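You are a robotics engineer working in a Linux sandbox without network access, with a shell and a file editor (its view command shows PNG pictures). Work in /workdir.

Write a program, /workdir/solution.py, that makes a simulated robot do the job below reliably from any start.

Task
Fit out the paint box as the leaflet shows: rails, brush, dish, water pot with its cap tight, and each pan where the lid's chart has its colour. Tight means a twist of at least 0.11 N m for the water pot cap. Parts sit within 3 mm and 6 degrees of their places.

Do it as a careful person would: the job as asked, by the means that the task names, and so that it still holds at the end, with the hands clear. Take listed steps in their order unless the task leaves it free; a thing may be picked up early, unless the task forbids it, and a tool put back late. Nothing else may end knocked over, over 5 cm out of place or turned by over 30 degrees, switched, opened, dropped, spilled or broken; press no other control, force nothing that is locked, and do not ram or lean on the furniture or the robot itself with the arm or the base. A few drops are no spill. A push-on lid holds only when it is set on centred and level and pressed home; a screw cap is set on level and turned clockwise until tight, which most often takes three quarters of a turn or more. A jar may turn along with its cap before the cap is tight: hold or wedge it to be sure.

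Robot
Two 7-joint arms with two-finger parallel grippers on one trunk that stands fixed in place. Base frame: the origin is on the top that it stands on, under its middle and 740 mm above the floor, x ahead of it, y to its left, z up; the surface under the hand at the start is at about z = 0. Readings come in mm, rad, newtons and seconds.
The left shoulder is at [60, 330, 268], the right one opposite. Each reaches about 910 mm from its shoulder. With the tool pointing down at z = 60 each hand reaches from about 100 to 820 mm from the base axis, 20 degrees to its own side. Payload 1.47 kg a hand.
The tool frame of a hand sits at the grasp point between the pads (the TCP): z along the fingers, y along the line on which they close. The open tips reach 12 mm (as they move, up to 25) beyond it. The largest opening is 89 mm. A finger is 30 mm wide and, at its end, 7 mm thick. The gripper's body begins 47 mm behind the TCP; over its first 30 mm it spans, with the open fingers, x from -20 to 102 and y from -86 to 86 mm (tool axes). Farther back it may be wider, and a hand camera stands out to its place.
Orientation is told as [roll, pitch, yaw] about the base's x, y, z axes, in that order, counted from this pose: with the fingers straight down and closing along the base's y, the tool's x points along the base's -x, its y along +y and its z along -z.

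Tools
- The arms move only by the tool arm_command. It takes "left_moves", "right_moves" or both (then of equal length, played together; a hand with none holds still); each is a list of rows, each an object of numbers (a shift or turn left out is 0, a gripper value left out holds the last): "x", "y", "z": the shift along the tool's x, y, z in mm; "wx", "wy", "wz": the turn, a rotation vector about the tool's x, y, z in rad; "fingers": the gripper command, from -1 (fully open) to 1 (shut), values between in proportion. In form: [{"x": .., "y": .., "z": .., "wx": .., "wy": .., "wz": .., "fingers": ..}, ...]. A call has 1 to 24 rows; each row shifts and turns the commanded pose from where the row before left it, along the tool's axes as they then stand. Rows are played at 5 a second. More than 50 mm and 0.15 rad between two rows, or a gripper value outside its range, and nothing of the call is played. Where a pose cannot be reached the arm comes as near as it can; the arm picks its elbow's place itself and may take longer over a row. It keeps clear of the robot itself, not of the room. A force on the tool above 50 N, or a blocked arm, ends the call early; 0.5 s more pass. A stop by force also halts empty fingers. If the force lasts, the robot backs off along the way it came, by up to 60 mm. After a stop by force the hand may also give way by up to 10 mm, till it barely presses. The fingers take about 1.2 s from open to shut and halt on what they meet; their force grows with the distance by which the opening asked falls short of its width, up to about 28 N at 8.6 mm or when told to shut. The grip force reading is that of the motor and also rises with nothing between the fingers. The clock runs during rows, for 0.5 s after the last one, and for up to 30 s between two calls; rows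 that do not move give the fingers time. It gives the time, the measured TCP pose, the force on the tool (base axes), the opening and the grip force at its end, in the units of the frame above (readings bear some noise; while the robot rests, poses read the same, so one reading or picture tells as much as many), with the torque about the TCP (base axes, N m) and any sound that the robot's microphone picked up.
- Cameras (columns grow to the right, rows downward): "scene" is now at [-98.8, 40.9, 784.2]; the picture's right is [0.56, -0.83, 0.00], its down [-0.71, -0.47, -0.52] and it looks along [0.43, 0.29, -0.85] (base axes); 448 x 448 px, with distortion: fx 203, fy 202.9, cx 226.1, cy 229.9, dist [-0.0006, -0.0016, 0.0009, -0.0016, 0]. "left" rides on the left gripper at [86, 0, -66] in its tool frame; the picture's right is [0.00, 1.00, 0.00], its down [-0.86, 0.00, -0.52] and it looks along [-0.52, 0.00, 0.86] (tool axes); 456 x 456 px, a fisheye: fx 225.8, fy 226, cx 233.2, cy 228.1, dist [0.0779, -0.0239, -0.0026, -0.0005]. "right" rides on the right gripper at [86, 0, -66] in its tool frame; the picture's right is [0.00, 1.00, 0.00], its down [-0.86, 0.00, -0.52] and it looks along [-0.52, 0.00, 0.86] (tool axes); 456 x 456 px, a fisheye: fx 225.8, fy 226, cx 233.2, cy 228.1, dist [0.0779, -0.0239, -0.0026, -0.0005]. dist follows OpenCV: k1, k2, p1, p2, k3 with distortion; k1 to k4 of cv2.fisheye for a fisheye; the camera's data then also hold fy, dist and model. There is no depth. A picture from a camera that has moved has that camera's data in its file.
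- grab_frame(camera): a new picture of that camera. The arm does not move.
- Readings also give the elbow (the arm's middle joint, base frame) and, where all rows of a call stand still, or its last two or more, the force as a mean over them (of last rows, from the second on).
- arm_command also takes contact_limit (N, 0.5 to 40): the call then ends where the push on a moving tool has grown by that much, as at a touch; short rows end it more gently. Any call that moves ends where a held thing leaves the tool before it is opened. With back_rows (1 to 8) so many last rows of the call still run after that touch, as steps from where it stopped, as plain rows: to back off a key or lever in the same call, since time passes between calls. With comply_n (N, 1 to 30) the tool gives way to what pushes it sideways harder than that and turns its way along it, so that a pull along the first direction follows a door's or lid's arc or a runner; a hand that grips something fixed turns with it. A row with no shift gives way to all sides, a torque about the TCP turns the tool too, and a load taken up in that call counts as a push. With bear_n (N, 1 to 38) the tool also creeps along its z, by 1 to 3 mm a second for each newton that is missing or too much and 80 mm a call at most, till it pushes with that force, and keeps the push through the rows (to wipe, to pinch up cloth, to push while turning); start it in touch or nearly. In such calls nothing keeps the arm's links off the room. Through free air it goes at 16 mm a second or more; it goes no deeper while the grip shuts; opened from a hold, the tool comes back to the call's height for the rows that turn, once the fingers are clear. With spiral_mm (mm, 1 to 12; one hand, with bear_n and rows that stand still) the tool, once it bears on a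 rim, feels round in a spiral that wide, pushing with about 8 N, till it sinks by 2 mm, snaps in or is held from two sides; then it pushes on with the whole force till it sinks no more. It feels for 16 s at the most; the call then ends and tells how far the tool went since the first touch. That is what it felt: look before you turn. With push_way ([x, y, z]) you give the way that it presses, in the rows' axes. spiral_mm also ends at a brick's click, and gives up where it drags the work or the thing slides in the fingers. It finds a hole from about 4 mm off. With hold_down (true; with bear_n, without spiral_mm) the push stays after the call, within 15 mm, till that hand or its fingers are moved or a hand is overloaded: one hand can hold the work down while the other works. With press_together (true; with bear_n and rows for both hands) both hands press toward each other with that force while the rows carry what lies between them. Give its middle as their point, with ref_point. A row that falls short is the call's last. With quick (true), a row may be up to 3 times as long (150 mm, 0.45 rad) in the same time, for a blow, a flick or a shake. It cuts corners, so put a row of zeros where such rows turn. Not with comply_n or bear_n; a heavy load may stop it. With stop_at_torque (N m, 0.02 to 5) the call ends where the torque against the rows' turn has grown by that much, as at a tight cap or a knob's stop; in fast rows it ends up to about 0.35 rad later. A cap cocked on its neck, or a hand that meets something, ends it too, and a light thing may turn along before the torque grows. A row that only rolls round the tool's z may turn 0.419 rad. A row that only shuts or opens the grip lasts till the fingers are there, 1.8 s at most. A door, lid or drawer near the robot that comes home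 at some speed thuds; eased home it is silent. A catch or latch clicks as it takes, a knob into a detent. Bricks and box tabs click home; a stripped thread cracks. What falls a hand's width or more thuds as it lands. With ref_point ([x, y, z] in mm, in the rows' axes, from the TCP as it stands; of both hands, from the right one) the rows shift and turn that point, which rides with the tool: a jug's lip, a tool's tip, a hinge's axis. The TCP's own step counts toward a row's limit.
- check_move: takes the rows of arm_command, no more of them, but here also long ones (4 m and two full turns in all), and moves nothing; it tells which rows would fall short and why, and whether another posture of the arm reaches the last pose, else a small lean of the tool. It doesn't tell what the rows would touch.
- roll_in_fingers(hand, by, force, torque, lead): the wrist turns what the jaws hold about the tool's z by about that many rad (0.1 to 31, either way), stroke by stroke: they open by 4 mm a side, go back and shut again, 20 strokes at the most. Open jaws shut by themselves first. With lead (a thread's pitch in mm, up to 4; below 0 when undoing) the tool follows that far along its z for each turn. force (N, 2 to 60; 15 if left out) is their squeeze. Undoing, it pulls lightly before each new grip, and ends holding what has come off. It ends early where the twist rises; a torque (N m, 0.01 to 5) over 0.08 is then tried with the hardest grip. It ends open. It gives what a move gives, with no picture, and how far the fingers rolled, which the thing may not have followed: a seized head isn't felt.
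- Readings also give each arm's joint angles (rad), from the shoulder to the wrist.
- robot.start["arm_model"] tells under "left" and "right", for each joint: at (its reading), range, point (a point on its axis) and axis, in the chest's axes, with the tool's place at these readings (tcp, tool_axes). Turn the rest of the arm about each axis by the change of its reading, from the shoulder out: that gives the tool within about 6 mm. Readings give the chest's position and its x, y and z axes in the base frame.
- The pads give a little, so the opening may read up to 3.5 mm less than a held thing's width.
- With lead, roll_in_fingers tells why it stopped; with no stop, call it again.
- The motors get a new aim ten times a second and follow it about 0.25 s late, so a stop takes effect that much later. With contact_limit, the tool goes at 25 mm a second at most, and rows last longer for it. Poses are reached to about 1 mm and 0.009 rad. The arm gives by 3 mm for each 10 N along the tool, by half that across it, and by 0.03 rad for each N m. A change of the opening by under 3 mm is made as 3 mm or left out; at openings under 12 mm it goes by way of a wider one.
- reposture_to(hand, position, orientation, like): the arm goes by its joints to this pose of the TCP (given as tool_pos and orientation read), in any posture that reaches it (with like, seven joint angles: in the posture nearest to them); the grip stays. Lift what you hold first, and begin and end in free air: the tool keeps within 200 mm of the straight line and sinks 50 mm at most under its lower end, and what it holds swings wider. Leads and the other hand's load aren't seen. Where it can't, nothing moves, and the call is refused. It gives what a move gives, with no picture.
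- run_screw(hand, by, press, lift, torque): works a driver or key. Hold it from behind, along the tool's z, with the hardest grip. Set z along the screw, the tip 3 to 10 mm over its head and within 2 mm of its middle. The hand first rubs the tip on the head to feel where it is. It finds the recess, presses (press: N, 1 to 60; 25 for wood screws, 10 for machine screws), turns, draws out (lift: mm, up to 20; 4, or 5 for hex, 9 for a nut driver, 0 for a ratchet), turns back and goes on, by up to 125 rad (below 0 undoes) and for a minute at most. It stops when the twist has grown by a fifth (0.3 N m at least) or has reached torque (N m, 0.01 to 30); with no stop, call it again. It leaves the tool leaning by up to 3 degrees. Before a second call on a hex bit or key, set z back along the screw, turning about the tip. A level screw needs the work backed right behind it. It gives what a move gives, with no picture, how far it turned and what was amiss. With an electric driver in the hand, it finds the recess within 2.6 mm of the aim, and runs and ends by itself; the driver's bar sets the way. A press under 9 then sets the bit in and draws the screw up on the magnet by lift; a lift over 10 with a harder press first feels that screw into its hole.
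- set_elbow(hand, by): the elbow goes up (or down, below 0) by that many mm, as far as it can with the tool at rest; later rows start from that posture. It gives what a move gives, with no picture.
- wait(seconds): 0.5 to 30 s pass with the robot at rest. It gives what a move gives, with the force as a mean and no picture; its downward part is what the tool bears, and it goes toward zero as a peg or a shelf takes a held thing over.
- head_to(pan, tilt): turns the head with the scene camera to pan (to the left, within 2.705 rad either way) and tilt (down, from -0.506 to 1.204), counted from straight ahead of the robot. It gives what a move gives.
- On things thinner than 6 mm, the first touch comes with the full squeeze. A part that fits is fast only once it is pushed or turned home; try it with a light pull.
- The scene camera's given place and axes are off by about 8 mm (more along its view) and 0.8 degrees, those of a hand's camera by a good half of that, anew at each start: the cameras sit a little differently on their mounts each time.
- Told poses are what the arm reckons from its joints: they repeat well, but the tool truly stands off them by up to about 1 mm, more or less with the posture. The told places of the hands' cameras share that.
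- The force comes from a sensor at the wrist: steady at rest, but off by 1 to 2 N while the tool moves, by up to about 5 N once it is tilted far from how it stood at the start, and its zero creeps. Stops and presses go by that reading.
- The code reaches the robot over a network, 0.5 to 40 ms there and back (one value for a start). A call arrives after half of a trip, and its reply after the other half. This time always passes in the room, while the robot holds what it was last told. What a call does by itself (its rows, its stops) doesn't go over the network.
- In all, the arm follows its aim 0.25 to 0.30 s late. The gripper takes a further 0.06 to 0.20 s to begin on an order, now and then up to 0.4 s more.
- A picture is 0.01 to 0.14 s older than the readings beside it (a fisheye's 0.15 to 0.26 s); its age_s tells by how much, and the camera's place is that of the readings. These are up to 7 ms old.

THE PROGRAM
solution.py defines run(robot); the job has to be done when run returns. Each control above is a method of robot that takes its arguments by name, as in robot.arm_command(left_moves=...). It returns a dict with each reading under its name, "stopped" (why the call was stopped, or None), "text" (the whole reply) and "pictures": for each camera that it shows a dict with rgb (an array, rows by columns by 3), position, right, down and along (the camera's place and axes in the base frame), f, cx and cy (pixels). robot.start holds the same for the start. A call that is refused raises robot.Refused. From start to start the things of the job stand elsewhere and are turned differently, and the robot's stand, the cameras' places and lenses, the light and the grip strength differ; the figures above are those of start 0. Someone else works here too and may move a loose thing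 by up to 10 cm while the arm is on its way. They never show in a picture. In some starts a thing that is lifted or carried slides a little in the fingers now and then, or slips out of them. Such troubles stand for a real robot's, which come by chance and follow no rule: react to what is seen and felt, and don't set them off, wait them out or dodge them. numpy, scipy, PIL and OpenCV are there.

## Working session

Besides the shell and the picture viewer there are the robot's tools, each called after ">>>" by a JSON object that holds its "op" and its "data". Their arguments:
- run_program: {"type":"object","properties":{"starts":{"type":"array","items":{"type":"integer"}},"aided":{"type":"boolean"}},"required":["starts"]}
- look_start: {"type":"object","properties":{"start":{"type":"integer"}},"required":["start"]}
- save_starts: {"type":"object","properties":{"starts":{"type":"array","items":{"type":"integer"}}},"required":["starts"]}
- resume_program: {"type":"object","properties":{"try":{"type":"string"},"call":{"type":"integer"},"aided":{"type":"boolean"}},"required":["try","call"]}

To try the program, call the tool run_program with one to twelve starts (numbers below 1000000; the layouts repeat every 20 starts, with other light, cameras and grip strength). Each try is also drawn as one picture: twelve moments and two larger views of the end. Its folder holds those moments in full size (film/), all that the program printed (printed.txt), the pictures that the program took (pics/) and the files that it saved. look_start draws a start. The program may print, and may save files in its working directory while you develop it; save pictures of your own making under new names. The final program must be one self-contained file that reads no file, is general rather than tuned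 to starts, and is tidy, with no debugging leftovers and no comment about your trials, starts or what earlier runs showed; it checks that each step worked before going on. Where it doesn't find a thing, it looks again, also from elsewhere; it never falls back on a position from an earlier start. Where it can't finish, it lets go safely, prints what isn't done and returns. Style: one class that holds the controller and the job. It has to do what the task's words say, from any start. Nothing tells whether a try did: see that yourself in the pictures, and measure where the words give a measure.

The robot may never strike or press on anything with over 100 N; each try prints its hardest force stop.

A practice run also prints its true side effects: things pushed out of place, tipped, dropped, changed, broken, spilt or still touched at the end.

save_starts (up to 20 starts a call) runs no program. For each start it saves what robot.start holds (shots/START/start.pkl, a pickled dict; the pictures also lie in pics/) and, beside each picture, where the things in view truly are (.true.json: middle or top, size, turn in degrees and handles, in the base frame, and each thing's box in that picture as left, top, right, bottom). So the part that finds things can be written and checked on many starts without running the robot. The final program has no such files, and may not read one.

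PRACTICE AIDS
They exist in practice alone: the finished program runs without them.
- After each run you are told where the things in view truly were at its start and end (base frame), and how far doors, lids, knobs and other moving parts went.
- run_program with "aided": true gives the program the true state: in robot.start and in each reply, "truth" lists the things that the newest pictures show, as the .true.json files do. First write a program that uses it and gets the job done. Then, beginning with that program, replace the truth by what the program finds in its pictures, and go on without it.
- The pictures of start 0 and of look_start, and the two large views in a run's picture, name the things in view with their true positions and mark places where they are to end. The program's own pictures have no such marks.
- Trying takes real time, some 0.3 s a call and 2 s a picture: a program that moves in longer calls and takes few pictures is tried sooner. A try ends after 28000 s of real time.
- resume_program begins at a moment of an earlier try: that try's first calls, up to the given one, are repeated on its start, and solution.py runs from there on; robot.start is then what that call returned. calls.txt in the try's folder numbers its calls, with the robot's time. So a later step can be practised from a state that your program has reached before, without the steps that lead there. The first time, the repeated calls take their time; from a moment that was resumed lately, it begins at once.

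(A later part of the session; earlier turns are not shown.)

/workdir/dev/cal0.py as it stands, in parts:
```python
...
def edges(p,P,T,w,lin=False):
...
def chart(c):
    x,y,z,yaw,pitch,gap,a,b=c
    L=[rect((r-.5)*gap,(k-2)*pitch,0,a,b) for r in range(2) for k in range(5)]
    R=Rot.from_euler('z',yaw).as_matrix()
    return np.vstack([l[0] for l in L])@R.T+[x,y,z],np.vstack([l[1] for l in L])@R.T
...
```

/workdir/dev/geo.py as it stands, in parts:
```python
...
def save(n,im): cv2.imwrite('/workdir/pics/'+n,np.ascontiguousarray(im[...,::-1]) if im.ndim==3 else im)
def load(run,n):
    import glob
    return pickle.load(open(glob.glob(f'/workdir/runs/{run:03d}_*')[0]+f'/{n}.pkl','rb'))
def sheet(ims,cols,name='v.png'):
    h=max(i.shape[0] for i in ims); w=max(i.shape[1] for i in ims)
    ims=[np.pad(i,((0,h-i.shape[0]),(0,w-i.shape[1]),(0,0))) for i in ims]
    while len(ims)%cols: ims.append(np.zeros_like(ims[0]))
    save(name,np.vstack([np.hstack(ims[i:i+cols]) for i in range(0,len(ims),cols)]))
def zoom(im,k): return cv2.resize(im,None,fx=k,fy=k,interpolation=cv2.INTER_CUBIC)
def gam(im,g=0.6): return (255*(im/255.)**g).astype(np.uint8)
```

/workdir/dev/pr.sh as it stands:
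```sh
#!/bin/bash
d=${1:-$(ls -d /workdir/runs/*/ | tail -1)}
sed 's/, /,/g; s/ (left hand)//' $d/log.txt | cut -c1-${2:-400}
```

```bash
cd /workdir; dev/pr.sh "" 330
```

```text
OFF (1.5,0)
at -> 145.0 [259.3,422.7,62.3] [-0.002,-0.002,1.571] F [0.0,0.1,0.1] T [0.0,0.0,0.01] op 30.0 28.3
down -> 146.4 [259.7,422.9,58.3] [-0.002,-0.002,1.571] F [0.1,-0.5,1.0] T [0.03,-0.03,0.01] op 30.0 28.2 stopped in row 5: touch
bear -> 147.4 [259.8,423.0,58.2] [-0.002,-0.002,1.571] F [-0.9,-0.4,4.1] T [0.01,-0.03,0.01] op 30.0 28.0
sp 1.2 -> 150.4 [260.6,424.3,57.9] [-0.002,-0.002,1.573] F [-1.2,-0.1,4.8] T [-0.02,-0.02,0.01] op 30.0 28.2
sp 1.6 -> 153.4 [257.9,423.7,57.2] [0.0,-0.002,1.571] F [-0.3,0.1,-0.1] T [-0.01,-0.04,0.02] op 30.0 27.8
sp 2.0 -> 155.2 [258.9,424.7,54.9] [0.005,0.0,1.57] F [0.3,0.4,1.0] T [-0.02,0.02,0.01] op 30.0 27.8 stopped in row 7: touch
still -> 156.1 [258.8,424.7,54.9] [0.005,0.0,1.57] F [0.8,0.6,0.9] T [-0.01,0.0,0.01] op 30.0 27.9
   TRUE [([259.0,424.0,30.0],-90.0,0,[24.0,36.0])]
27.62347674369812
up -> 156.9 [258.6,424.3,62.9] [0.005,0.0,1.57] F [0.1,0.2,-0.1] T [-0.03,0.02,0.0] op 30.0 28.0
OFF (-1,-1.5)
at -> 157.8 [257.2,422.0,61.9] [0.005,0.0,1.57] F [-0.1,0.0,-0.2] T [0.0,-0.01,0.01] op 30.0 27.1
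down -> 159.2 [257.2,421.8,58.0] [0.005,0.0,1.57] F [0.0,-0.2,0.8] T [-0.02,-0.02,0.02] op 30.0 27.3 stopped in row 4: touch
bear -> 160.2 [257.3,421.9,57.9] [0.005,0.002,1.57] F [-0.8,-0.1,3.7] T [-0.04,-0.04,0.01] op 30.0 27.8
sp 1.2 -> 163.2 [257.8,423.3,57.9] [0.005,0.004,1.571] F [-1.0,-0.5,4.4] T [-0.07,-0.05,0.0] op 30.0 28.1
sp 1.6 -> 166.2 [256.2,422.4,58.0] [0.004,0.004,1.571] F [0.4,-1.0,4.2] T [-0.08,-0.02,0.01] op 30.0 28.1
sp 2.0 -> 169.3 [259.3,422.7,54.8] [0.007,-0.005,1.571] F [-0.2,1.1,0.6] T [0.0,0.01,0.03] op 30.0 28.2 stopped in row 12: touch
still -> 170.3 [259.3,422.7,54.8] [0.007,-0.005,1.571] F [-0.1,0.7,0.5] T [-0.02,-0.01,0.02] op 30.0 27.9
   TRUE [([259.0,423.0,30.0],-90.0,0,[24.0,36.0])]
28.48173689842224
up -> 171.1 [259.3,422.7,62.5] [0.005,-0.005,1.571] F [-0.2,0.1,0.1] T [0.0,-0.04,0.01] op 30.0 27.8
OFF (1.5,0)
at -> 171.8 [260.1,423.0,62.6] [0.005,-0.003,1.571] F [-0.1,0.1,0.0] T [0.0,-0.01,0.01] op 30.0 27.5
down -> 173.8 [259.6,423.7,54.6] [0.007,-0.005,1.57] F [-0.1,0.2,0.7] T [-0.01,0.02,0.02] op 30.0 28.2 stopped in row 7: touch
spiral -> 191.0 [260.0,423.8,54.0] [0.019,-0.012,1.592] F [1.1,0.3,7.3] T [-0.07,0.23,-0.13] op 30.0 27.7 the left tool went since the first touch: [0.5,0.3,-0.3]
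still -> 191.9 [260.0,423.8,54.0] [0.019,-0.014,1.593] F [-0.1,0.9,7.2] T [-0.05,0.23,-0.06] op 30.0 27.8
   TRUE [([260.0,424.0,29.0],-89.0,1,[22.0,35.0])]
57.340506076812744
up -> 192.7 [260.4,423.9,59.5] [0.019,-0.014,1.593] F [0.0,0.2,0.1] T [-0.02,0.0,0.02] op 30.0 28.0
OFF (-1,-1.5)
at -> 193.5 [256.8,421.9,62.7] [-0.005,0.003,1.573] F [0.2,0.5,0.1] T [-0.05,0.03,0.01] op 30.0 28.2
down -> 195.0 [256.7,422.0,58.1] [-0.003,0.003,1.573] F [-0.3,0.5,0.9] T [-0.01,-0.02,0.02] op 30.0 28.0 stopped in row 5: touch
spiral -> 205.3 [261.8,423.6,54.0] [0.035,-0.004,1.578] F [-0.1,0.6,1.2] T [0.02,0.02,0.0] op 30.0 27.4 the left tool went since the first touch: [5.2,1.5,-3.7] stopped in row 3: it sank and bears again,or is held from two sides; the commanded pose is now the measured one
still -> 206.3 [261.7,423.5,54.1] [0.035,-0.004,1.578] F [0.0,0.1,0.8] T [0.03,0.01,0.01] op 30.0 27.6
   TRUE [([261.0,423.0,29.0],-90.0,2,[23.0,36.0])]
35.9997775554657
up -> 207.1 [261.5,423.3,61.4] [0.035,-0.004,1.578] F [-0.2,-0.2,-0.4] T [0.04,-0.03,0.02] op 30.0 28.2
OFF (2,2)
at -> 207.9 [260.6,425.5,62.1] [-0.002,-0.003,1.569] F [-0.2,0.1,0.0] T [-0.01,-0.02,0.02] op 30.0 27.5
down -> 209.4 [261.0,425.7,58.0] [-0.002,-0.003,1.567] F [0.0,0.0,1.1] T [0.01,-0.01,0.01] op 30.0 27.7 stopped in row 5: touch
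spiral -> 223.5 [260.1,422.1,54.5] [0.021,-0.002,1.576] F [-0.4,-0.4,3.9] T [0.02,0.07,0.03] op 30.0 27.5 the left tool went since the first touch: [-0.8,-3.7,-3.2] stopped in row 3: it sank and bears again,or is held from two sides; the commanded pose is now the measured one
still -> 224.5 [260.1,422.2,54.5] [0.021,-0.002,1.576] F [-0.2,-0.2,3.7] T [0.03,0.08,0.03] op 30.0 27.9
   TRUE [([260.0,422.0,30.0],-90.0,1,[23.0,36.0])]
47.88426756858826
up -> 225.3 [260.8,422.5,61.8] [0.017,-0.004,1.576] F [-0.3,-0.1,0.2] T [0.03,-0.04,0.01] op 30.0 27.8
```

```bash
cd /workdir/dev; cat > p1_head.py <<'EOF'
"""Fit out a watercolour box with the left arm, guided by its hand camera and its wrist sensor.

Lengths are in mm, angles in rad, poses are 4 x 4 matrices. A part's frame lies in the middle of its
underside. The box's frame lies in the middle of the tray, level with the floors of its pockets; x runs
along the rails, away from the pot, and y points away from the lid. A seated part's axes are the box's.
"""
import math
from types import SimpleNamespace

import cv2
import numpy as np
from scipy.ndimage import gaussian_filter1d
from scipy.spatial.transform import Rotation

QUARTER = math.pi / 2
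STEP, RISE, FALL, LINE = range(4)  # edges: any change of colour, lighter outside, darker outside, white line


def frame(x=0.0, y=0.0, z=0.0, yaw=0.0):
    return shift([x, y, z, 0, 0, yaw])


def shift(values):
    """The pose given by a translation and a rotation vector."""
    pose = np.eye(4)
    pose[:3, :3] = Rotation.from_rotvec(values[3:6]).as_matrix()
    pose[:3, 3] = values[:3]
    return pose


def between(first, second):
    """Translation and rotation vector from one pose to another, in the axes of the first."""
    step = np.linalg.inv(first) @ second
    return np.r_[step[:3, 3], Rotation.from_matrix(step[:3, :3]).as_rotvec()]


def carried(pose, points):
    return points @ pose[:3, :3].T + pose[:3, 3]


def heading(pose):
    """The yaw of a part or of the hand, taken from its y axis."""
    return math.atan2(-pose[0, 1], pose[1, 1])


def wrapped(angle, period=2 * math.pi):
    return (angle + period / 2) % period - period / 2


def rectangle(length, width, z, edge, side=0, at=(0, 0), trim=3.0, spacing=3.0):
    """Outline samples, a row each: point, outward normal, kind of edge, and the side it shows from
    (1 from outside only, -1 from inside only, 0 from anywhere)."""
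    rows = []
    for sign in (-1, 1):
        for y in np.linspace(trim - width / 2, width / 2 - trim, round(width / spacing)):
            rows.append([at[0] + sign * length / 2, at[1] + y, z, sign, 0, 0, edge, side])
        for x in np.linspace(trim - length / 2, length / 2 - trim, round(length / spacing)):
            rows.append([at[0] + x, at[1] + sign * width / 2, z, 0, sign, 0, edge, side])
    return np.array(rows, float)


def circle(radius, z, edge, side=0):
    turns = np.linspace(0, 2 * math.pi, 36, endpoint=False)
    return np.array([[radius * c, radius * s, z, c, s, 0, edge, side] for c, s in zip(np.cos(turns), np.sin(turns))])


def brush_outline():
    stations, radii = [-65, -55, -48, -44.5, -33, 20, 40, 60, 65], [0.3, 3.6, 4.3, 4.3, 5.4, 5.4, 5.1, 3.7, 2.8]
    rows = []
    for x in np.arange(-62, 63, 3.0):
        before, radius, after = np.interp([x - 0.5, x, x + 0.5], stations, radii)
        norm = math.hypot(before - after, 1)
        rows += [[x, s * radius, 5.5, (before - after) / norm, s / norm, 0, STEP, 0] for s in (-1, 1)]
    for x, radius in ((-19.5, 5.4), (-44.3, 4.2)):  # the two ends of the ferrule
        rows += [[x, radius * math.sin(a), 5.5 + radius * math.cos(a), 1, 0, 0, STEP, 0]
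                 for a in np.linspace(-0.6, 0.6, 9)]
    return np.array(rows)


def placed(outline, pose):
    return np.c_[carried(pose, outline[:, :3]), outline[:, 3:6] @ pose[:3, :3].T, outline[:, 6:]]


# The kit. size: extent; face: height of the outline that shows best; turns: how many quarter turns leave it
# looking the same; grip: height of the TCP over its underside; depth: how far it sinks into its seat.
SLOTS = [-54.0, -27.0, 0.0, 27.0, 54.0]
RAIL = SimpleNamespace(
    size=(139, 36, 14), face=14, turns=2, grip=33.0, depth=6, patch=(-66, 66, 15),
    outline=np.vstack([rectangle(139, 36, 14, STEP), rectangle(139, 36, 0, STEP, 1)]
                      + [rectangle(20, 31, 14, STEP, at=(x, 0)) for x in SLOTS]))
BRUSH = SimpleNamespace(
    size=(130, 11, 11), face=5.5, turns=4, grip=27.0, depth=5, patch=(-17, 60, 3.5), outline=brush_outline())
PAN = SimpleNamespace(
    size=(19, 30, 12), face=11.3, turns=2, grip=31.5, depth=4, patch=(-6.5, 6.5, 12),
    outline=np.vstack([rectangle(18.3, 29.2, 11.3, LINE, spacing=2), rectangle(19, 30, 0, STEP, 1)]))
DISH = SimpleNamespace(
    size=(50, 40, 15), face=14.5, turns=2, grip=32.0, depth=6, patch=(-22, 22, 17),
    outline=np.vstack([rectangle(49.6, 39.6, 14.5, STEP, trim=7), rectangle(45, 35, 14.5, STEP, trim=7),
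                       rectangle(49, 39, 0, STEP, 1, trim=7)]))
POT = SimpleNamespace(
    size=(40, 40, 29), face=19, turns=1, grip=34.0, depth=6, patch=(-18, 18, 18),
    outline=np.vstack([rectangle(39, 39, 19, STEP, trim=5), rectangle(39, 39, 0.5, STEP, 1, trim=5),
                       circle(10.5, 28, RISE)]))
CAP = SimpleNamespace(
    size=(30, 30, 10), face=10, turns=0, grip=27.5, depth=3, patch=(-10, 10, 10),
    outline=np.vstack([circle(14.7, 10, STEP), circle(15, 0, STEP, 1)]))

RAIL_SEATS = [(33.5, -30.0), (33.5, 30.0)]  # back, front
POT_SEAT, DISH_SEAT, BRUSH_SEAT = (-74.0, -29.0), (-74.0, 29.0), (33.5, 0.0, 14.5)
SLOT_FLOOR, TRAY_TOP, CHART_TOP, BOARD_TOP = 10.0, 6.0, 6.7, -4.0
SWATCHES = [[(33.5 + x, y) for x in SLOTS] for y in (-160.9, -111.7)]  # rows as RAIL_SEATS
CHART = SimpleNamespace(
    face=CHART_TOP, turns=4, patch=None,
    outline=np.vstack([rectangle(21.5, 32.4, CHART_TOP, RISE, at=at, spacing=6) for row in SWATCHES for at in row]))
WHITE, HANDLE_RED, POT_BLUE = (1.0, 1.0, 1.0), (0.7, 0.2, 0.17), (0.25, 0.5, 0.72)

# The robot.
HAND_DOWN = np.diag([-1.0, 1.0, -1.0, 1.0])
FULL_OPENING, FINGER_REACH = 88.8, 25.2
CAMERA_DOUBT = np.array([4, 4, 4, 0.01, 0.01, 0.01, 0.01, 3, 3, 0.005])  # mount; focal length, centre, distortion
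ARM_DOUBT = np.array([0.4, 0.4, 0.4, 0.0015, 0.0015, 0.0015])


class PaintBoxJob:
EOF
cat > p2_see.py <<'EOF'
    # ---------------------------------------------------------------- seeing

    def project(self, view, points, fix=None):
        """Pixels of points in the base frame, through the fisheye with the corrections found for it."""
        fix = self.camera_fix if fix is None else fix
        local = carried(np.linalg.inv(view.camera @ shift(fix)), points)
        radius = np.hypot(local[..., 0], local[..., 1]) + 1e-9
        angle = np.minimum(np.arctan2(radius, local[..., 2]), 1.4)
        k1, k2, k3, k4 = view.dist
        scale = angle * np.polyval([k4, k3, k2, k1 + fix[9], 1], angle ** 2) * (1 + fix[6]) / radius
        return view.centre + fix[7:9] + view.focal * local[..., :2] * scale[..., None]

    def in_sight(self, view, points, pixels):
        """Which points lie within the picture and are not hidden by the hand."""
        size = view.image.shape[0]
        seen = (np.linalg.norm(pixels - view.centre, axis=-1) < 0.53 * size)
        seen &= (pixels.min(-1) > 4) & (pixels.max(-1) < size - 5)
        to_tool = np.linalg.inv(view.tool)
        eye = (to_tool @ view.camera @ shift(self.camera_fix))[:3, 3]
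        rays = carried(to_tool, points) - eye
        for finger_x in (16, 0, -16):
            share = (finger_x - eye[0]) / np.minimum(rays[..., 0], -1e-6)
            beside = np.abs(eye[1] + share * rays[..., 1]) - view.opening / 2
            above = FINGER_REACH + 1 - eye[2] - share * rays[..., 2]
            seen &= ~((share < 1) & ((above > 55) | (above > 0) & (beside > -1) & (beside < 12 + above)))
        return seen

    @staticmethod
    def sample(view, pixels):
        pixels = pixels.astype(np.float32)
        return cv2.remap(view.image, pixels[..., 0], pixels[..., 1], cv2.INTER_LINEAR, borderMode=cv2.BORDER_REPLICATE)

    def trace(self, view, outline, pose):
        """The visible samples of an outline: their pixels, normals in the picture, and how they move with the pose."""
        points, normals = np.split(placed(outline, pose)[:, :6], 2, axis=1)
        sight = view.camera[:3, 3] - points
        sight /= np.linalg.norm(sight, axis=1, keepdims=True)
        pixels = self.project(view, points)
        keep = self.in_sight(view, points, pixels) & (sight[:, 2] > 0.45)
        keep &= (outline[:, 7] == 0) | (outline[:, 7] * (sight * normals).sum(1) > 0.2)
        points, normals, pixels, outline = points[keep], normals[keep], pixels[keep], outline[keep]
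        along = self.project(view, points + 0.1 * np.cross(pose[:3, 2], normals)) - pixels
        across = along[:, ::-1] * [-1, 1] / np.linalg.norm(along, axis=1, keepdims=True)
        moved = [self.project(view, carried(pose @ shift(step), outline[:, :3])) for step in 1e-4 * np.eye(6)]
        rates = ((np.array(moved) - pixels) * across).sum(2).T / 1e-4
        return SimpleNamespace(points=points, pixels=pixels, across=across, rates=rates, edges=outline[:, 6].astype(int))

    def responses(self, view, trace, reach):
        """How strongly each sample's kind of edge shows along its normal, in quarter pixels up to reach."""
        steps = np.arange(-4 * reach - 10, 4 * reach + 11) / 4
        if not len(trace.pixels):
            return np.zeros((0, len(steps) - 20))
        colours = self.sample(view, trace.pixels[:, None] + steps[:, None] * trace.across[:, None])
        colours /= colours.mean((1, 2), keepdims=True) + 25
        slope = 4 * gaussian_filter1d(colours, 3, axis=1, order=1)
        ridge = -24 * gaussian_filter1d(colours.min(2), 3, axis=1, order=2)
        kinds = np.array([np.sqrt((slope ** 2).mean(2)), slope.mean(2), -slope.mean(2), ridge])
        return np.maximum(kinds[trace.edges, np.arange(len(colours)), 10:-10], 0)

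    def misses(self, view, trace, reach=2):
        """Pixels from each sample to the edge next to it; NaN where there is none."""
        strength = self.responses(view, trace, reach)
        before, middle, after = strength[:, :-2], strength[:, 1:-1], strength[:, 2:]
        offsets = np.arange(1 - 4 * reach, 4 * reach) / 4 + (after - before) / (2 * middle - before - after + 1e-9) / 8
        merit = np.where((middle > before) & (middle >= after) & (middle > 0.025), middle / (1 + offsets ** 2), 0)
        best = np.arange(len(merit)), merit.argmax(1)
        return np.where(merit[best] > 0, offsets[best], np.nan)

    def align(self, views, outline, pose, spread):
        """The pose within the spread (six half ranges in the pose's axes) whose outline lies best on edges."""
        traces = [self.trace(view, outline, pose) for view in views]
        rates = np.vstack([trace.rates for trace in traces])
        if len(rates) < 12:
            return pose
        reach = math.ceil((np.abs(rates) @ spread).max()) + 1
        strength = np.vstack([self.responses(view, trace, reach) for view, trace in zip(views, traces)])
        strength = strength / (strength + 0.08)
        counts = np.ceil(np.sqrt((rates ** 2).mean(0)) * spread / 0.5).astype(int)
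        axes = [np.linspace(-half, half, 2 * count + 1) for half, count in zip(spread, counts)]
        trials = np.stack(np.meshgrid(*axes), -1).reshape(-1, 6)
        scores = sum(row[np.rint(4 * (trials @ rate + reach)).astype(int)] for row, rate in zip(strength, rates))
        return pose @ shift(trials[scores.argmax()])

    def fit(self, views, outline, pose, spread, slack=(0, 0, 0, 0, 0, 0)):
        """Align an outline and refine its pose; slack frees further axes a little in the refinement alone.
        Returns the pose and the share of the outline that lies on edges."""
        start = pose = self.align(views, outline, pose, np.array(spread, float))
        stiffness = np.diag(1 / (np.maximum(spread, slack) + 1e-6) ** 2)
        for _ in range(4):
            traces = [self.trace(view, outline, pose) for view in views]
            rates = np.vstack([trace.rates for trace in traces])
            if len(rates) < 12:
                return pose, 0.0
            misses = np.concatenate([self.misses(view, trace) for view, trace in zip(views, traces)])
            found = np.isfinite(misses)
            rates, misses = rates[found], misses[found]
            weighted = rates.T / (0.5 + 2 * misses ** 2)
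            step = np.linalg.solve(weighted @ rates + stiffness, weighted @ misses + stiffness @ between(pose, start))
            pose = pose @ shift(step)
        return pose, float((np.abs(misses - rates @ step) < 0.8).sum() / len(found))

    def tint(self, colours):
        """Colours with the light's strength taken out."""
        colours = np.asarray(colours) + 0.02
        return colours / np.linalg.norm(colours, axis=-1, keepdims=True)

    def colour_at(self, views, pose, patch):
        """The median colour of a level patch (x from, x to, half width), white balanced; None if out of sight."""
        x, y = np.meshgrid(np.linspace(patch[0], patch[1], 9), np.linspace(-patch[2], patch[2], 9))
        points = carried(pose, np.dstack([x, y, 0 * x]))
        colours = []
        for view in views:
            pixels = self.project(view, points)
            colours += list(self.sample(view, pixels)[self.in_sight(view, points, pixels)])
        return np.median(colours, axis=0) / self.white if len(colours) > 20 else None

    def plan(self, views, z, low, high):
        """The pictures laid flat on a level plane, a pixel to the mm: the run of their edges and their tints."""
        x, y = np.meshgrid(np.arange(low[0], high[0]), np.arange(low[1], high[1]))
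        points = np.dstack([x, y, np.full_like(x, z)])
        runs, layers, total = 0, [], 1e-6
        for view in views:
            pixels = self.project(view, points)
            image = self.sample(view, pixels)
            sight = view.camera[:3, 3] - points
            steep = sight[..., 2] / np.linalg.norm(sight, axis=2)
            weight = self.in_sight(view, points, pixels) * np.maximum(steep - 0.45, 0) ** 3
            smooth = cv2.GaussianBlur(np.log(image + 25), (0, 0), 0.6)
            gx, gy = (cv2.Sobel(smooth, -1, *order, scale=1 / 8) for order in ((1, 0), (0, 1)))
            tensor = np.dstack([(gx * gx - gy * gy).mean(2), (2 * gx * gy).mean(2), (gx * gx + gy * gy).mean(2)])
            tensor = cv2.GaussianBlur(tensor, (0, 0), 0.8)
            runs = runs + weight[..., None] * tensor[..., :2] / (tensor[..., 2:] + 0.04 * np.sqrt(tensor[..., 2:]) + 1e-4)
            layers.append((weight, self.tint(image / self.white).astype(np.float32)))
            total = total + weight
        return SimpleNamespace(z=z, low=np.array(low), runs=(runs / total[..., None]).astype(np.float32),
                               layers=[((weight / total).astype(np.float32), tints) for weight, tints in layers])

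    def candidates(self, plan, shape, colour, count):
        """The poses in a plan that are most like an upright shape of that colour, best first."""
        outline = shape.outline[(shape.outline[:, 7] == 0) & (np.abs(shape.outline[:, 2] - shape.face) < 1)]
        middle = frame(*-outline[:, :3].mean(0))
        outline = placed(outline, middle)
        half = math.ceil(np.linalg.norm(outline[:, :2], axis=1).max()) + 1
        if colour is not None:
            like = sum(weight * np.exp((tints @ self.tint(colour).astype(np.float32) - 1) / 0.02)
                       for weight, tints in plan.layers)
        yaws = np.arange(0, shape.turns * QUARTER + 1e-6, min(4 / half, 0.2))
        y, x = np.mgrid[-half:half + 1, -half:half + 1]
        scores = []
        for yaw in yaws:
            turned = placed(outline, frame(half, half, 0, yaw))
            doubled = (turned[:, 3] + 1j * turned[:, 4]) ** 2 / len(turned)
            kernel = np.zeros(x.shape, complex)
            np.add.at(kernel, tuple(np.rint(turned[:, 1::-1]).astype(int).T), doubled)
            score = cv2.filter2D(plan.runs[..., 0], -1, kernel.real) + cv2.filter2D(plan.runs[..., 1], -1, kernel.imag)
            if colour is not None:
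                local = (x + 1j * y) * np.exp(-1j * yaw)
                inside = (local.real > shape.patch[0]) & (local.real < shape.patch[1]) & (abs(local.imag) < shape.patch[2])
                score *= cv2.filter2D(like, -1, inside / inside.sum())
            scores.append(score)
        best, turn = np.max(scores, axis=0), np.argmax(scores, axis=0)
        found = []
        for _ in range(count):
            _, score, _, spot = cv2.minMaxLoc(best)
            found.append((score, frame(*(plan.low + spot), plan.z, yaws[turn[spot[::-1]]]) @ middle))
            cv2.circle(best, spot, 15, -1, -1)
        return found

    def box_outline(self):
        """The chart's swatches and the far walls of the empty pockets."""
        pieces = [CHART.outline]
        for part in self.parts:
            if part.shape in (RAIL, DISH, POT) and not part.seated:
                length, width = np.add(part.shape.size[:2], 1)
                pieces += [rectangle(length, width, z, edge, -1, part.seat[:2, 3], spacing=5)
                           for z, edge in ((TRAY_TOP, RISE), (0, FALL))]
        return np.vstack(pieces)

    def calibrate(self, views):
        """Find the camera's true mount and lens, and the box's pose, from several views of the chart."""
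        sightings = []
        for view in views:
            pose, support = self.fit([view], CHART.outline, self.box @ frame(), (9, 9, 0, 0, 0, 0), (9, 9, 9, 0.03, 0.03, 0.03))
            trace = self.trace(view, CHART.outline, pose)
            misses = self.misses(view, trace)
            good = np.abs(misses) < 1.2
            if support > 0.6 and good.sum() > 40:
                sightings.append((view, carried(np.linalg.inv(pose), trace.points[good]), trace.across[good],
                                  (trace.pixels + misses[:, None] * trace.across)[good]))

        def errors(sighting, values):
            view, points, across, pixels = sighting
            return ((self.project(view, carried(self.box @ frame(*values[10:12], 0, values[12]), points), values[:10])
                     - pixels) * across).sum(1)

        doubt = np.r_[CAMERA_DOUBT, 50, 50, 1, np.tile(ARM_DOUBT, len(sightings))]
        values = np.r_[self.camera_fix, np.zeros(len(doubt) - 10)]
        for _ in range(6):
            normal, pull = np.diag(doubt ** -2), values / doubt ** 2
            for index, sighting in enumerate(sightings):
                own = 13 + 6 * index + np.arange(6)  # each view's share of the arm's own error
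                local = values[:13] + np.r_[values[own], np.zeros(7)]
                error = errors(sighting, local)
                rates = np.zeros((len(error), len(values)))
                rates[:, :13] = np.transpose([errors(sighting, local + step) - error for step in 1e-5 * np.eye(13)]) / 1e-5
                rates[:, own] = rates[:, :6]
                weighted = rates.T / (0.1 + error ** 2)
                normal, pull = normal + weighted @ rates, pull + weighted @ error
            values -= np.linalg.solve(normal, pull)
        self.camera_fix, self.box = values[:10], self.box @ frame(*values[10:12], 0, values[12])
        return len(sightings)

EOF
sed -i 's/if part.shape in (RAIL, DISH, POT) and not part.seated/if part.seat[2, 3] == 0 and not part.seated/' p2_see.py
cat > off.py <<'EOF'
import sys,glob,pickle,time; sys.path.insert(0,'/workdir/dev')
from geo import load,sheet,zoom,gam,save
exec(''.join(open(f).read() for f in sorted(glob.glob('/workdir/dev/p[0-9]_*.py'))))
np.set_printoptions(precision=2,suppress=True,linewidth=200)
def V(run,n):
    p=load(run,n)
    if not isinstance(p,dict) or 'rgb' not in p:
        p=SimpleNamespace(**p); p.image=p.image.astype(np.float32); return p
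    cam=np.eye(4); cam[:3]=np.column_stack([p['right'],p['down'],p['along'],p['position']])
    t=np.eye(4); t[:3,:3]=Rotation.from_euler('xyz',p['st']['left_orientation']).as_matrix(); t[:3,3]=p['st']['left_tool_pos']
    return SimpleNamespace(image=p['rgb'].astype(np.float32),camera=cam,tool=t@HAND_DOWN,opening=p['st']['left_opening'],dist=p['dist'],centre=np.array([p['cx'],p['cy']]),focal=np.array([p['f'],p['fy']]),truth=p['truth'])
def J():
    j=PaintBoxJob.__new__(PaintBoxJob); j.camera_fix=np.zeros(10); j.white=np.full(3,220.); j.parts=[]; return j
def S(p): return np.r_[p[:3,3],np.degrees(heading(p))]
def draw(j,v,items,c=None,r=60,k=4):
    im=zoom(gam(v.image,.6),k).copy()
    for o,p in items:
        t=j.trace(v,o,p); m=j.misses(v,t)
        for u,e in zip(t.pixels,m): cv2.circle(im,tuple(int(a) for a in np.rint((u+.5)*k-.5)),1,(0,255,0) if abs(e)<.8 else (255,0,0),-1)
    if c is None: return im
    u=np.clip(j.project(v,np.array(c,float)),r,455-r).astype(int)*k
    return im[u[1]-r*k:u[1]+r*k,u[0]-r*k:u[0]+r*k]
EOF
cat > /tmp/a.py <<'EOF'
from off import *
for run,N in((13,8),(5,11),(10,9)):
    j=J(); vs=[V(run,f'c{i}') for i in range(N)]; t=time.time()
    pl=j.plan(vs[:1],19.7,(50.,100.),(600.,700.)); c=j.candidates(pl,CHART,None,3); print([(round(s,2),S(p)) for s,p in c],time.time()-t)
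    p=c[0][1]
    if p[0,3]>300: p=p@frame(67,-272.6,0,np.pi)
    j.box=p
    for k in range(3): print(j.calibrate(vs),j.camera_fix*[1,1,1,1e3,1e3,1e3,100,1,1,100],S(j.box),round(time.time()-t,1))
    for v in vs:
        p,s=j.fit([v],CHART.outline,j.box,(2,2,0,0,0,0),(2,2,1,0,0,.01)); print(S(p),round(s,2),end=' ')
    print(); np.save(f'/tmp/fix{run}.npy',j.camera_fix)
EOF
python3 - < /tmp/a.py
```

```text
[(0.75, array([228.98, 392.39,  13.  ,  90.47])), (0.61, array([228.98, 365.39,  13.  ,  90.47])), (0.59, array([228.98, 419.39,  13.  ,  90.47]))] 1.8895702362060547
8 [-0.24 -3.46 -4.01 -0.4  -0.71 -3.79 -0.08 -2.28 -0.57 -0.12] [228.22 389.69  13.    90.12] 2.0
8 [-0.24 -3.48 -3.99 -0.42 -0.73 -3.83 -0.08 -2.28 -0.58 -0.12] [228.22 389.69  13.    90.12] 2.1
8 [-0.24 -3.47 -3.99 -0.44 -0.78 -3.8  -0.08 -2.29 -0.58 -0.12] [228.22 389.7   13.    90.12] 2.3
[227.43 389.54  12.92  90.04] 1.0 [227.59 390.96  13.23  89.66] 1.0 [228.47 388.65  12.98  90.09] 1.0 [228.57 390.53  12.54  90.01] 1.0 [228.05 389.57  12.98  90.06] 1.0 [228.31 389.12  12.82  90.61] 1.0 [228.26 389.24  13.12  90.15] 1.0 [228.38 390.04  13.18  90.07] 1.0 
[(0.74, array([225.98, 384.39,  13.  ,  90.47])), (0.6, array([225.98, 358.39,  13.  ,  90.47])), (0.59, array([225.98, 412.39,  13.  ,  90.47]))] 1.8655376434326172
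11 [-0.38 -3.03 -4.11 -1.09  7.74 -3.64 -0.08 -0.34 -0.31  0.05] [228.   389.9   13.    90.04] 2.0
11 [-0.35 -3.07 -4.07 -1.15  8.01 -3.62 -0.09 -0.25 -0.33  0.04] [228.   389.9   13.    90.04] 2.2
11 [-0.36 -3.06 -4.09 -1.13  7.95 -3.61 -0.09 -0.28 -0.33  0.05] [228.   389.9   13.    90.04] 2.4
[227.9  389.75  13.24  90.01] 1.0 [227.67 389.61  12.98  90.05] 1.0 [227.76 389.98  12.78  90.05] 1.0 [227.62 389.51  13.2   90.01] 1.0 [228.01 390.03  12.42  90.06] 1.0 [228.17 390.02  13.19  89.98] 1.0 [228.18 390.06  13.08  90.05] 1.0 [228.03 389.73  12.82  90.04] 1.0 [228.14 390.06  12.92  90.05] 1.0 [228.08 389.83  13.21  90.05] 1.0 [228.36 390.19  13.26  90.05] 1.0 
[(0.69, array([219.98, 386.39,  13.  ,  90.47])), (0.56, array([219.98, 360.39,  13.  ,  90.47])), (0.55, array([219.98, 413.39,  13.  ,  90.47]))] 1.8993537425994873
8 [ 1.76  2.8   1.07 -6.6  -2.6   7.15 -0.51 -0.12 -1.11 -0.06] [228.67 390.02  13.    89.98] 2.0
9 [ 1.72  2.59  0.87 -8.05 -0.91  7.8  -0.39  0.2  -0.86 -0.11] [228.56 390.17  13.    89.94] 2.2
9 [ 1.71  2.59  0.88 -8.05 -0.99  7.79 -0.39  0.17 -0.85 -0.11] [228.56 390.17  13.    89.94] 2.4
[227.07 389.58  12.58  90.01] 1.0 [229.59 389.77  12.53  90.01] 0.97 [228.57 389.59  12.23  90.03] 0.96 [228.43 390.93  13.79  89.97] 0.99 [229.1  390.21  13.01  89.87] 1.0 [228.77 390.29  12.71  90.05] 1.0 [228.16 390.63  13.51  89.81] 1.0 [228.68 390.78  13.23  89.82] 1.0 [228.54 389.46  13.36  89.94] 1.0 
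```

```bash
cd /workdir/dev; cat >> off.py <<'EOF'
PS={'yellow':(255,590),'orange':(190,100),'red':(190,620),'pink':(255,130),'purple':(190,220),'blue':(255,650),'teal':(190,160),'green':(190,560),'brown':(255,190),'black':(190,680)}
TR={n:(PAN,p) for n,p in PS.items()}; TR.update(rail630=(RAIL,(328,630)),rail150=(RAIL,(328,150)),brush=(BRUSH,(400,630)),dish=(DISH,(405,75)),water=(POT,(405,200)),cap=(CAP,(405,140)))
NAMES=[['purple','pink','red','orange','yellow'],['black','brown','green','teal','blue']]
def z0(n): return 17.2 if n=='brush' else 9.
EOF
cat > /tmp/a.py <<'EOF'
from off import *
for run,iv,ic in((13,(0,1,3),2),(10,(0,1,2),3)):
    j=J(); j.camera_fix=np.load(f'/tmp/fix{run}.npy'); j.box=frame(228,390,13,QUARTER); vs=[V(run,f'c{i}') for i in iv]; cv=[V(run,f'c{i}') for i in range(8)]
    j.white=np.ones(3); j.white=j.colour_at(cv,j.box@frame(-45,-136,CHART_TOP),(-5,5,50)); print(j.white)
    col={NAMES[r][k]:j.colour_at(cv,j.box@frame(*SWATCHES[r][k],CHART_TOP),PAN.patch) for r in range(2) for k in range(5)}
    col.update(rail630=WHITE,rail150=WHITE,dish=WHITE,cap=WHITE,water=POT_BLUE,brush=HANDLE_RED)
    plans={}
    for n,(sh,p) in TR.items():
        t=time.time(); z=z0(n)+sh.face
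        if z not in plans: plans[z]=j.plan(vs,z,(100.,-50.),(520.,830.))
        c=j.candidates(plans[z],sh,col[n],3); print(n,np.array(col[n]),round(time.time()-t,1))
        for s,q in c:
            q,sup=j.fit(vs,sh.outline,q,(2,2,0,0,0,4/max(sh.size))); print('     ',round(s,2),S(q),round(sup,2),j.colour_at(vs,q@frame(z=sh.face),sh.patch))
EOF
python3 - < /tmp/a.py
```

```text
[211.36 201.61 178.63]
yellow [0.51 0.41 0.03] 0.8
      0.71 [385.37 473.48   9.    90.17] 0.44 [0.82 0.71 0.11]
      0.54 [253.8  590.66   9.    88.56] 0.92 [1.04 0.93 0.28]
      0.22 [385.44 445.86   9.    89.4 ] 0.47 [0.84 0.44 0.17]
orange [0.57 0.27 0.05] 0.4
      0.75 [385.44 445.86   9.    89.4 ] 0.47 [0.84 0.44 0.17]
      0.36 [190.03  99.58   9.    89.54] 0.97 [1.07 0.62 0.3 ]
      0.24 [384.94 419.11   9.    90.39] 0.49 [0.77 0.21 0.18]
red [0.55 0.14 0.12] 0.4
      0.78 [384.94 419.11   9.    90.39] 0.49 [0.77 0.21 0.18]
      0.69 [190.72 621.44   9.    88.79] 0.68 [0.85 0.23 0.22]
      0.24 [385.44 445.86   9.    89.4 ] 0.47 [0.84 0.44 0.17]
pink [0.7  0.33 0.51] 0.4
      0.6 [385.44 391.47   9.    91.25] 0.41 [1.03 0.59 0.88]
      0.56 [255.31 129.54   9.    90.2 ] 0.77 [1.05 0.56 0.84]
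      0.18 [253.45 189.27   9.    90.59] 0.74 [0.54 0.36 0.25]
purple [0.41 0.23 0.63] 0.4
      0.77 [385.33 365.96   9.    89.52] 0.49 [0.47 0.25 0.71]
      0.71 [187.77 219.63   9.    89.13] 0.62 [0.34 0.2  0.49]
      0.1 [371.48 372.42   9.    89.58] 0.42 [0.62 0.55 0.78]
blue [0.15 0.25 0.57] 0.4
      0.75 [336.6  475.08   9.    89.59] 0.33 [0.18 0.28 0.64]
      0.67 [255.51 650.79   9.    90.38] 0.83 [0.2  0.35 0.81]
      0.17 [412.96 188.7    9.    88.02] 0.5 [0.24 0.39 0.58]
teal [0.07 0.32 0.3 ] 0.4
      0.75 [336.66 446.98   9.    91.24] 0.42 [0.15 0.54 0.55]
      0.7 [190.12 159.51   9.    90.3 ] 0.61 [0.27 0.69 0.71]
      0.14 [322.26 452.58   9.   102.39] 0.41 [0.37 0.56 0.55]
green [0.17 0.43 0.17] 0.4
      0.75 [336.42 418.93   9.    89.61] 0.44 [0.25 0.54 0.24]
      0.52 [189.91 561.21   9.    89.71] 0.73 [0.34 0.73 0.35]
      0.14 [355.64 425.85   9.    79.47] 0.38 [0.43 0.66 0.4 ]
brown [0.37 0.23 0.15] 0.4
      0.8 [336.48 391.93   9.    90.21] 0.42 [0.56 0.34 0.21]
      0.66 [253.45 189.27   9.    90.59] 0.74 [0.54 0.36 0.25]
      0.51 [190.03  99.58   9.    89.54] 0.97 [1.07 0.62 0.3 ]
black [0.19 0.19 0.19] 0.4
      0.84 [336.19 365.93   9.    89.58] 0.55 [0.25 0.23 0.23]
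      0.76 [190.9  681.5    9.    89.25] 0.84 [0.2  0.19 0.19]
      0.61 [499.25 195.     9.    94.85] 0.63 [0.33 0.3  0.28]
rail630 [1. 1. 1.] 2.1
      0.57 [328.71 630.1    9.    89.59] 0.78 [0.55 0.56 0.58]
      0.53 [328.54 149.24   9.    89.96] 0.88 [0.74 0.76 0.8 ]
      0.42 [328.88 657.02   9.    89.76] 0.6 [0.52 0.52 0.49]
rail150 [1. 1. 1.] 1.7
      0.57 [328.71 630.1    9.    89.59] 0.78 [0.55 0.56 0.58]
      0.53 [328.54 149.24   9.    89.96] 0.88 [0.74 0.76 0.8 ]
      0.42 [328.88 657.02   9.    89.76] 0.6 [0.52 0.52 0.49]
brush [0.7  0.2  0.17] 3.1
      0.45 [399.27 629.68  17.2   89.71] 0.84 [0.55 0.19 0.16]
      0.36 [399.53 644.87  17.2   88.48] 0.66 [0.46 0.2  0.16]
      0.34 [400.43 673.81  17.2  -92.42] 0.58 [0.54 0.18 0.15]
dish [1. 1. 1.] 1.1
      0.62 [405.12  74.09   9.    88.39] 0.79 [0.93 0.93 0.95]
      0.58 [518.38 296.08   9.    80.95] 0.34 [0.42 0.38 0.39]
      0.58 [328.97 110.04   9.    89.34] 0.45 [0.75 0.76 0.8 ]
water [0.25 0.5  0.72] 0.6
      0.64 [405.08 199.13   9.     1.78] 0.73 [0.3  0.48 0.69]
      0.17 [388.01 198.86   9.     3.49] 0.4 [0.36 0.51 0.63]
      0.15 [419.36 199.96   9.     4.43] 0.38 [0.39 0.53 0.58]
cap [1. 1. 1.] 0.3
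      0.66 [405.67 139.3    9.    -7.64] 0.88 [0.6  0.58 0.57]
      0.45 [338.63 372.08   9.    -7.64] 0.39 [0.25 0.23 0.23]
      0.43 [502.69 201.46   9.    -7.63] 0.5 [0.32 0.33 0.3 ]
[214.53 211.45 206.13]
yellow [0.75 0.64 0.11] 0.7
      0.67 [385.83 481.19   9.    90.72] 0.52 [0.98 0.86 0.17]
      0.52 [253.75 589.92   9.    89.67] 0.78 [1.03 0.9  0.29]
      0.21 [385.88 453.8    9.    94.6 ] 0.36 [1.05 0.59 0.2 ]
orange [0.78 0.4  0.13] 0.4
      0.73 [385.88 453.8    9.    94.6 ] 0.36 [1.05 0.59 0.2 ]
      0.4 [188.88  98.54   9.    90.46] 0.59 [1.1  0.67 0.35]
      0.29 [336.31 399.49   9.    90.43] 0.34 [0.46 0.31 0.24]
red [0.71 0.16 0.15] 0.4
      0.79 [385.23 426.41   9.    94.66] 0.36 [0.85 0.24 0.23]
      0.54 [190.69 620.26   9.    89.65] 0.8 [0.55 0.2  0.19]
      0.17 [385.88 453.8    9.    94.6 ] 0.36 [1.05 0.59 0.2 ]
pink [0.88 0.43 0.68] 0.4
      0.6 [385.5  399.56   9.    90.85] 0.33 [0.93 0.52 0.74]
      0.5 [254.23 128.24   9.    90.64] 0.74 [1.03 0.55 0.82]
      0.16 [190.18 680.41   9.    89.72] 0.72 [0.09 0.08 0.08]
purple [0.42 0.23 0.67] 0.4
      0.76 [385.54 372.75   9.    91.94] 0.43 [0.49 0.31 0.72]
      0.59 [189.31 218.88   9.    90.14] 0.55 [0.58 0.37 0.83]
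      0.1 [372.02 372.54   9.    90.35] 0.38 [0.76 0.72 0.88]
blue [0.19 0.29 0.67] 0.4
      0.72 [341.64 481.19   9.    89.56] 0.41 [0.25 0.39 0.8 ]
      0.62 [255.58 650.34   9.    89.45] 0.8 [0.19 0.3  0.65]
      0.18 [421.24 193.09   9.    -4.24] 0.32 [0.28 0.46 0.67]
teal [0.14 0.54 0.55] 0.4
      0.75 [336.26 454.04   9.    89.83] 0.36 [0.22 0.62 0.64]
      0.57 [189.32 158.73   9.    89.59] 0.5 [0.32 0.78 0.79]
      0.14 [322.59 452.79   9.   102.58] 0.32 [0.62 0.75 0.75]
green [0.22 0.56 0.23] 0.4
      0.76 [336.48 426.83   9.    89.51] 0.34 [0.3  0.59 0.31]
      0.45 [190.29 560.13   9.    90.04] 0.82 [0.26 0.45 0.27]
      0.12 [355.83 425.66   9.    81.04] 0.34 [0.71 0.79 0.71]
brown [0.46 0.28 0.18] 0.4
      0.79 [336.31 399.49   9.    90.43] 0.34 [0.46 0.31 0.24]
      0.6 [254.08 188.54   9.    90.16] 0.67 [0.6 0.4 0.3]
      0.47 [188.88  98.5    9.    90.59] 0.59 [1.1  0.67 0.35]
black [0.19 0.19 0.21] 0.4
      0.84 [336.46 373.25   9.    90.85] 0.41 [0.25 0.25 0.27]
      0.59 [513.47 202.88   9.    91.65] 0.75 [0.39 0.31 0.32]
      0.57 [190.18 680.41   9.    89.72] 0.72 [0.09 0.08 0.08]
rail630 [1. 1. 1.] 2.1
      0.48 [328.89 630.12   9.    89.98] 0.77 [0.62 0.62 0.64]
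      0.48 [327.74 148.19   9.    90.1 ] 0.7 [0.72 0.73 0.76]
      0.36 [326.2  657.06   9.    89.69] 0.56 [0.59 0.58 0.6 ]
rail150 [1. 1. 1.] 1.7
      0.48 [328.89 630.12   9.    89.98] 0.77 [0.62 0.62 0.64]
      0.48 [327.74 148.19   9.    90.1 ] 0.7 [0.72 0.73 0.76]
      0.36 [326.2  657.06   9.    89.69] 0.56 [0.59 0.58 0.6 ]
brush [0.7  0.2  0.17] 3.1
      0.39 [400.16 630.13  17.2   90.07] 0.57 [0.47 0.15 0.13]
      0.28 [400.47 649.54  17.2   90.73] 0.38 [0.43 0.16 0.13]
      0.26 [400.42 614.1   17.2   88.67] 0.39 [0.47 0.17 0.14]
dish [1. 1. 1.] 1.1
      0.54 [327.86 106.3    9.    88.65] 0.46 [0.72 0.72 0.74]
      0.52 [402.75  73.61   9.    87.34] 0.64 [0.84 0.84 0.84]
      0.5 [327.91 133.86   9.    89.5 ] 0.43 [0.71 0.71 0.74]
water [0.25 0.5  0.72] 0.6
      0.59 [405.14 197.92   9.     0.37] 0.81 [0.3  0.47 0.67]
      0.14 [417.01 198.34   9.     1.39] 0.41 [0.37 0.5  0.61]
      0.12 [340.4  477.15   9.     1.32] 0.35 [0.33 0.47 0.79]
cap [1. 1. 1.] 0.3
      0.59 [404.71 137.46   9.    -7.64] 0.91 [0.81 0.8  0.8 ]
      0.47 [340.05 371.96   9.    -7.64] 0.41 [0.25 0.25 0.26]
      0.43 [512.3  209.3    9.    -7.64] 0.62 [0.38 0.36 0.33]
```

```bash
cd /workdir/dev; cat >> off.py <<'EOF'
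SEAT={NAMES[r][k]:frame(33.5+SLOTS[k],RAIL_SEATS[r][1],10) for r in range(2) for k in range(5)}
SEAT.update(rail630=frame(*RAIL_SEATS[0]),rail150=frame(*RAIL_SEATS[1]),brush=frame(*BRUSH_SEAT),dish=frame(*DISH_SEAT),water=frame(*POT_SEAT),cap=frame(*POT_SEAT,21))
ORDER=['rail630','rail150','brush']+NAMES[0]+NAMES[1]+['dish','water','cap']
EOF
cat > /tmp/a.py <<'EOF'
from off import *
run=13
j=J(); j.camera_fix=np.load(f'/tmp/fix{5}.npy'); j.box=frame(228,390,13,QUARTER); ims=[]
j.parts=[SimpleNamespace(shape=TR[n][0],seat=SEAT[n],seated=False) for n in ORDER]
for n,part in zip(ORDER,j.parts):
    if n=='green': continue
    sh,p=TR[n]; v=V(run,n+'_hover'); t=time.time()
    q,s=j.fit([v],sh.outline,frame(*p,z0(n),QUARTER),(4,4,0,0,0,6/max(sh.size)*(sh.turns>0))); ims.append(draw(j,v,[(sh.outline,q)],q[:3,3],56,2))
    g=V(run,n+'_grip'); hand=g.tool@HAND_DOWN; rel=np.linalg.inv(hand)@q; k=round(heading(rel)/QUARTER); rel=frame(rel[0,3],0,rel[2,3]); o=placed(sh.outline,frame(yaw=k*QUARTER))
    print(f'{n:8}',S(q)-[*p,z0(n),90],round(s,2),'rel',rel[[0,2],3],end=' ')
    for w in('grip','above'):
        v=V(run,n+'_'+w); e=v.tool@HAND_DOWN@rel; h,s=j.fit([v],o,e,(4,0,0,0,0,0),(4,1,.3,0,.003,.01)); print(w,between(e,h)[[0,1,2,5]]*[1,1,1,57],round(s,2),end=' ')
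    b1,s1=j.fit([v],CHART.outline,j.box,(3,3,0,0,0,0),(3,3,.7,0,0,.01)); b2,s2=j.fit([v],j.box_outline(),j.box,(3,3,0,0,0,0),(3,3,.7,0,0,.01))
    ims.append(draw(j,v,[(o,h),(j.box_outline(),b2)],h[:3,3],56,2))
    print('\n      seat',S(b1@part.seat),round(s1,2),S(b2@part.seat),round(s2,2),end=' ')
    part.seated=True
    v=V(run,n+'_after'); b2,s2=j.fit([v],j.box_outline(),j.box,(3,3,0,0,0,0),(3,3,.7,0,0,.01)); q,s=j.fit([v],sh.outline,b2@part.seat,(4,4,0,0,0,6/max(sh.size)*(sh.turns>0)))
    print('after',between(b2@part.seat,q)[[0,1,5]]*[1,1,57],round(s,2),round(s2,2),round(time.time()-t,1)); ims.append(draw(j,v,[(sh.outline,q)],q[:3,3],56,2))
sheet(ims,9)
EOF
python3 - < /tmp/a.py
```

```text
rail630  [ 0.03 -0.29 -0.    0.19] 0.97 rel [  0.81 -32.8 ] grip [ 0.04 -0.1   0.42  0.09] 0.91 above [ 0.05 -0.19  0.44  0.1 ] 0.89 
      seat [258.62 423.81  12.45  90.08] 1.0 [258.71 423.78  12.38  90.11] 0.9 after [ 0.23 -0.03 -0.19] 0.98 0.98 0.1
rail150  [ 1.44  0.21 -0.    0.07] 0.97 rel [ -0.09 -33.  ] grip [-0.09 -0.08  0.19 -0.02] 0.92 above [-0.37  0.1   0.66  0.08] 0.92 
      seat [198.5  423.73  12.7   89.8 ] 1.0 [198.14 423.34  12.99  89.87] 0.98 after [ 0.47 -0.34 -0.19] 0.99 1.0 0.1
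brush    [ 0.36  0.67 -0.   -0.25] 0.85 rel [ -4.99 -26.49] grip [-0.76  0.08 -0.15 -0.02] 0.93 above [-0.6   0.14  0.04  0.04] 0.8 
      seat [228.9  424.28  27.25  90.07] 1.0 [228.5  423.99  27.61  90.1 ] 0.97 after [-0.4  -0.13 -0.21] 0.72 0.97 0.1
purple   [ 0.16  0.14 -0.    0.26] 0.83 rel [  0.38 -31.3 ] grip [ 0.51  0.37  0.04 -0.19] 0.83 above [ 0.13  0.19 -0.12 -0.13] 0.81 
      seat [258.66 369.75  23.04  90.02] 1.0 [258.67 369.36  23.09  90.19] 0.97 after [-0.14 -0.12  0.15] 0.83 0.99 0.1
pink     [ 0.3  -0.86 -0.   -0.33] 0.76 rel [ -0.96 -31.3 ] grip [ 2.25  0.02 -0.01 -0.32] 0.63 above [ 2.2   0.12 -0.11 -0.09] 0.72 
      seat [258.   397.34  23.03  89.87] 1.0 [257.92 396.78  23.16  90.1 ] 0.99 after [-0.25  0.14  0.1 ] 0.97 0.89 0.1
red      [ 0.52 -0.58  0.    0.1 ] 0.84 rel [ -0.64 -30.8 ] grip [ 0.97  0.33  0.05 -0.02] 0.81 above [ 1.44 -0.02 -0.12  0.01] 0.68 
      seat [258.68 424.51  23.4   90.04] 1.0 [258.54 424.31  23.55  90.09] 1.0 after [-1.05 -0.84  1.03] 0.76 1.0 0.1
orange   [ 0.22  0.42 -0.   -0.1 ] 0.71 rel [  0.09 -31.7 ] grip [ 0.34  0.21  0.03 -0.27] 0.62 above [ 0.1   0.14  0.12 -0.03] 0.68 
      seat [258.13 451.36  22.89  90.05] 1.0 [258.06 451.37  23.    90.02] 1.0 after [-1.03 -0.57  0.43] 0.97 1.0 0.1
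yellow   [ 0.28 -1.33  0.    0.09] 0.79 rel [ -1.43 -31.3 ] grip [ 1.11  0.16  0.05 -0.1 ] 0.45 above [ 1.73  0.02  0.17 -0.06] 0.58 
      seat [258.24 477.98  21.92  90.08] 1.0 [258.2  477.99  21.99  90.06] 1.0 after [-0.77 -0.25 -0.41] 0.88 0.98 0.1
black    [ 0.06 -1.45 -0.   -0.46] 0.91 rel [  0.28 -32.2 ] grip [1.23 0.79 0.14 0.01] 0.76 above [0.62 0.77 0.   0.04] 0.59 
      seat [197.84 368.38  22.68  89.97] 1.0 [197.82 368.15  22.94  90.02] 1.0 after [ 0.98 -1.39  0.05] 0.91 0.99 0.1
brown    [ 0.83 -1.12 -0.   -0.36] 0.81 rel [ -1.19 -31.4 ] grip [ 2.33 -0.01  0.06 -0.21] 0.66 above [ 1.85 -0.    0.06 -0.16] 0.7 
      seat [198.65 397.25  23.13  89.97] 1.0 [198.14 396.64  23.51  90.07] 0.98 after [-0.13  0.88 -1.16] 0.81 0.99 0.1
teal     [ 0.76 -0.7  -0.    0.25] 0.83 rel [ -0.83 -31.8 ] grip [ 1.63 -0.07  0.06 -0.11] 0.77 above [ 1.29 -0.14  0.02 -0.12] 0.74 
      seat [199.52 451.02  22.38  89.88] 1.0 [199.41 450.92  22.46  89.9 ] 1.0 after [-0.88  1.18 -0.17] 0.78 1.0 0.1
blue     [-0.09 -1.07 -0.    0.21] 0.83 rel [ -1.38 -32.  ] grip [ 0.99 -0.12  0.02 -0.18] 0.74 above [ 0.95 -0.13  0.09 -0.14] 0.66 
      seat [199.51 478.32  22.26  90.08] 1.0 [199.51 478.32  22.26  90.08] 1.0 after [-0.42  0.75 -0.79] 0.93 1.0 0.1
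dish     [ 0.28 -0.11 -0.    0.16] 0.88 rel [ -0.16 -32.9 ] grip [ 0.69 -0.39  0.02 -0.49] 0.75 above [ 1.8  -0.4  -0.44  0.21] 0.57 
      seat [199.87 315.57  13.13  90.06] 1.0 [199.75 315.9   12.97  89.95] 0.69 after [-0.05  0.19  0.14] 0.85 0.91 0.1
water    [ 0.05  0.12 -0.    0.14] 0.73 rel [ -0.07 -34.5 ] grip [ 1.18  0.08  0.53 -0.01] 0.55 above [ 0.82 -0.02  0.44 -0.06] 0.58 
      seat [257.86 315.09  12.98  90.  ] 1.0 [257.88 315.16  12.95  89.99] 0.47 after [ 1.85 -0.17  0.19] 0.56 0.0 0.1
cap      [ 0.5  -0.02 -0.   -0.  ] 0.74 rel [  0.48 -27.9 ] grip [ 1.01 -0.25 -0.12  0.  ] 0.74 above [ 1.54  0.38 -0.09  0.  ] 0.8 
      seat [257.48 315.55  34.17  90.11] 1.0 [257.48 315.55  34.17  90.11] 1.0 after [-0.24  0.23 -0.  ] 0.9 1.0 0.1
```

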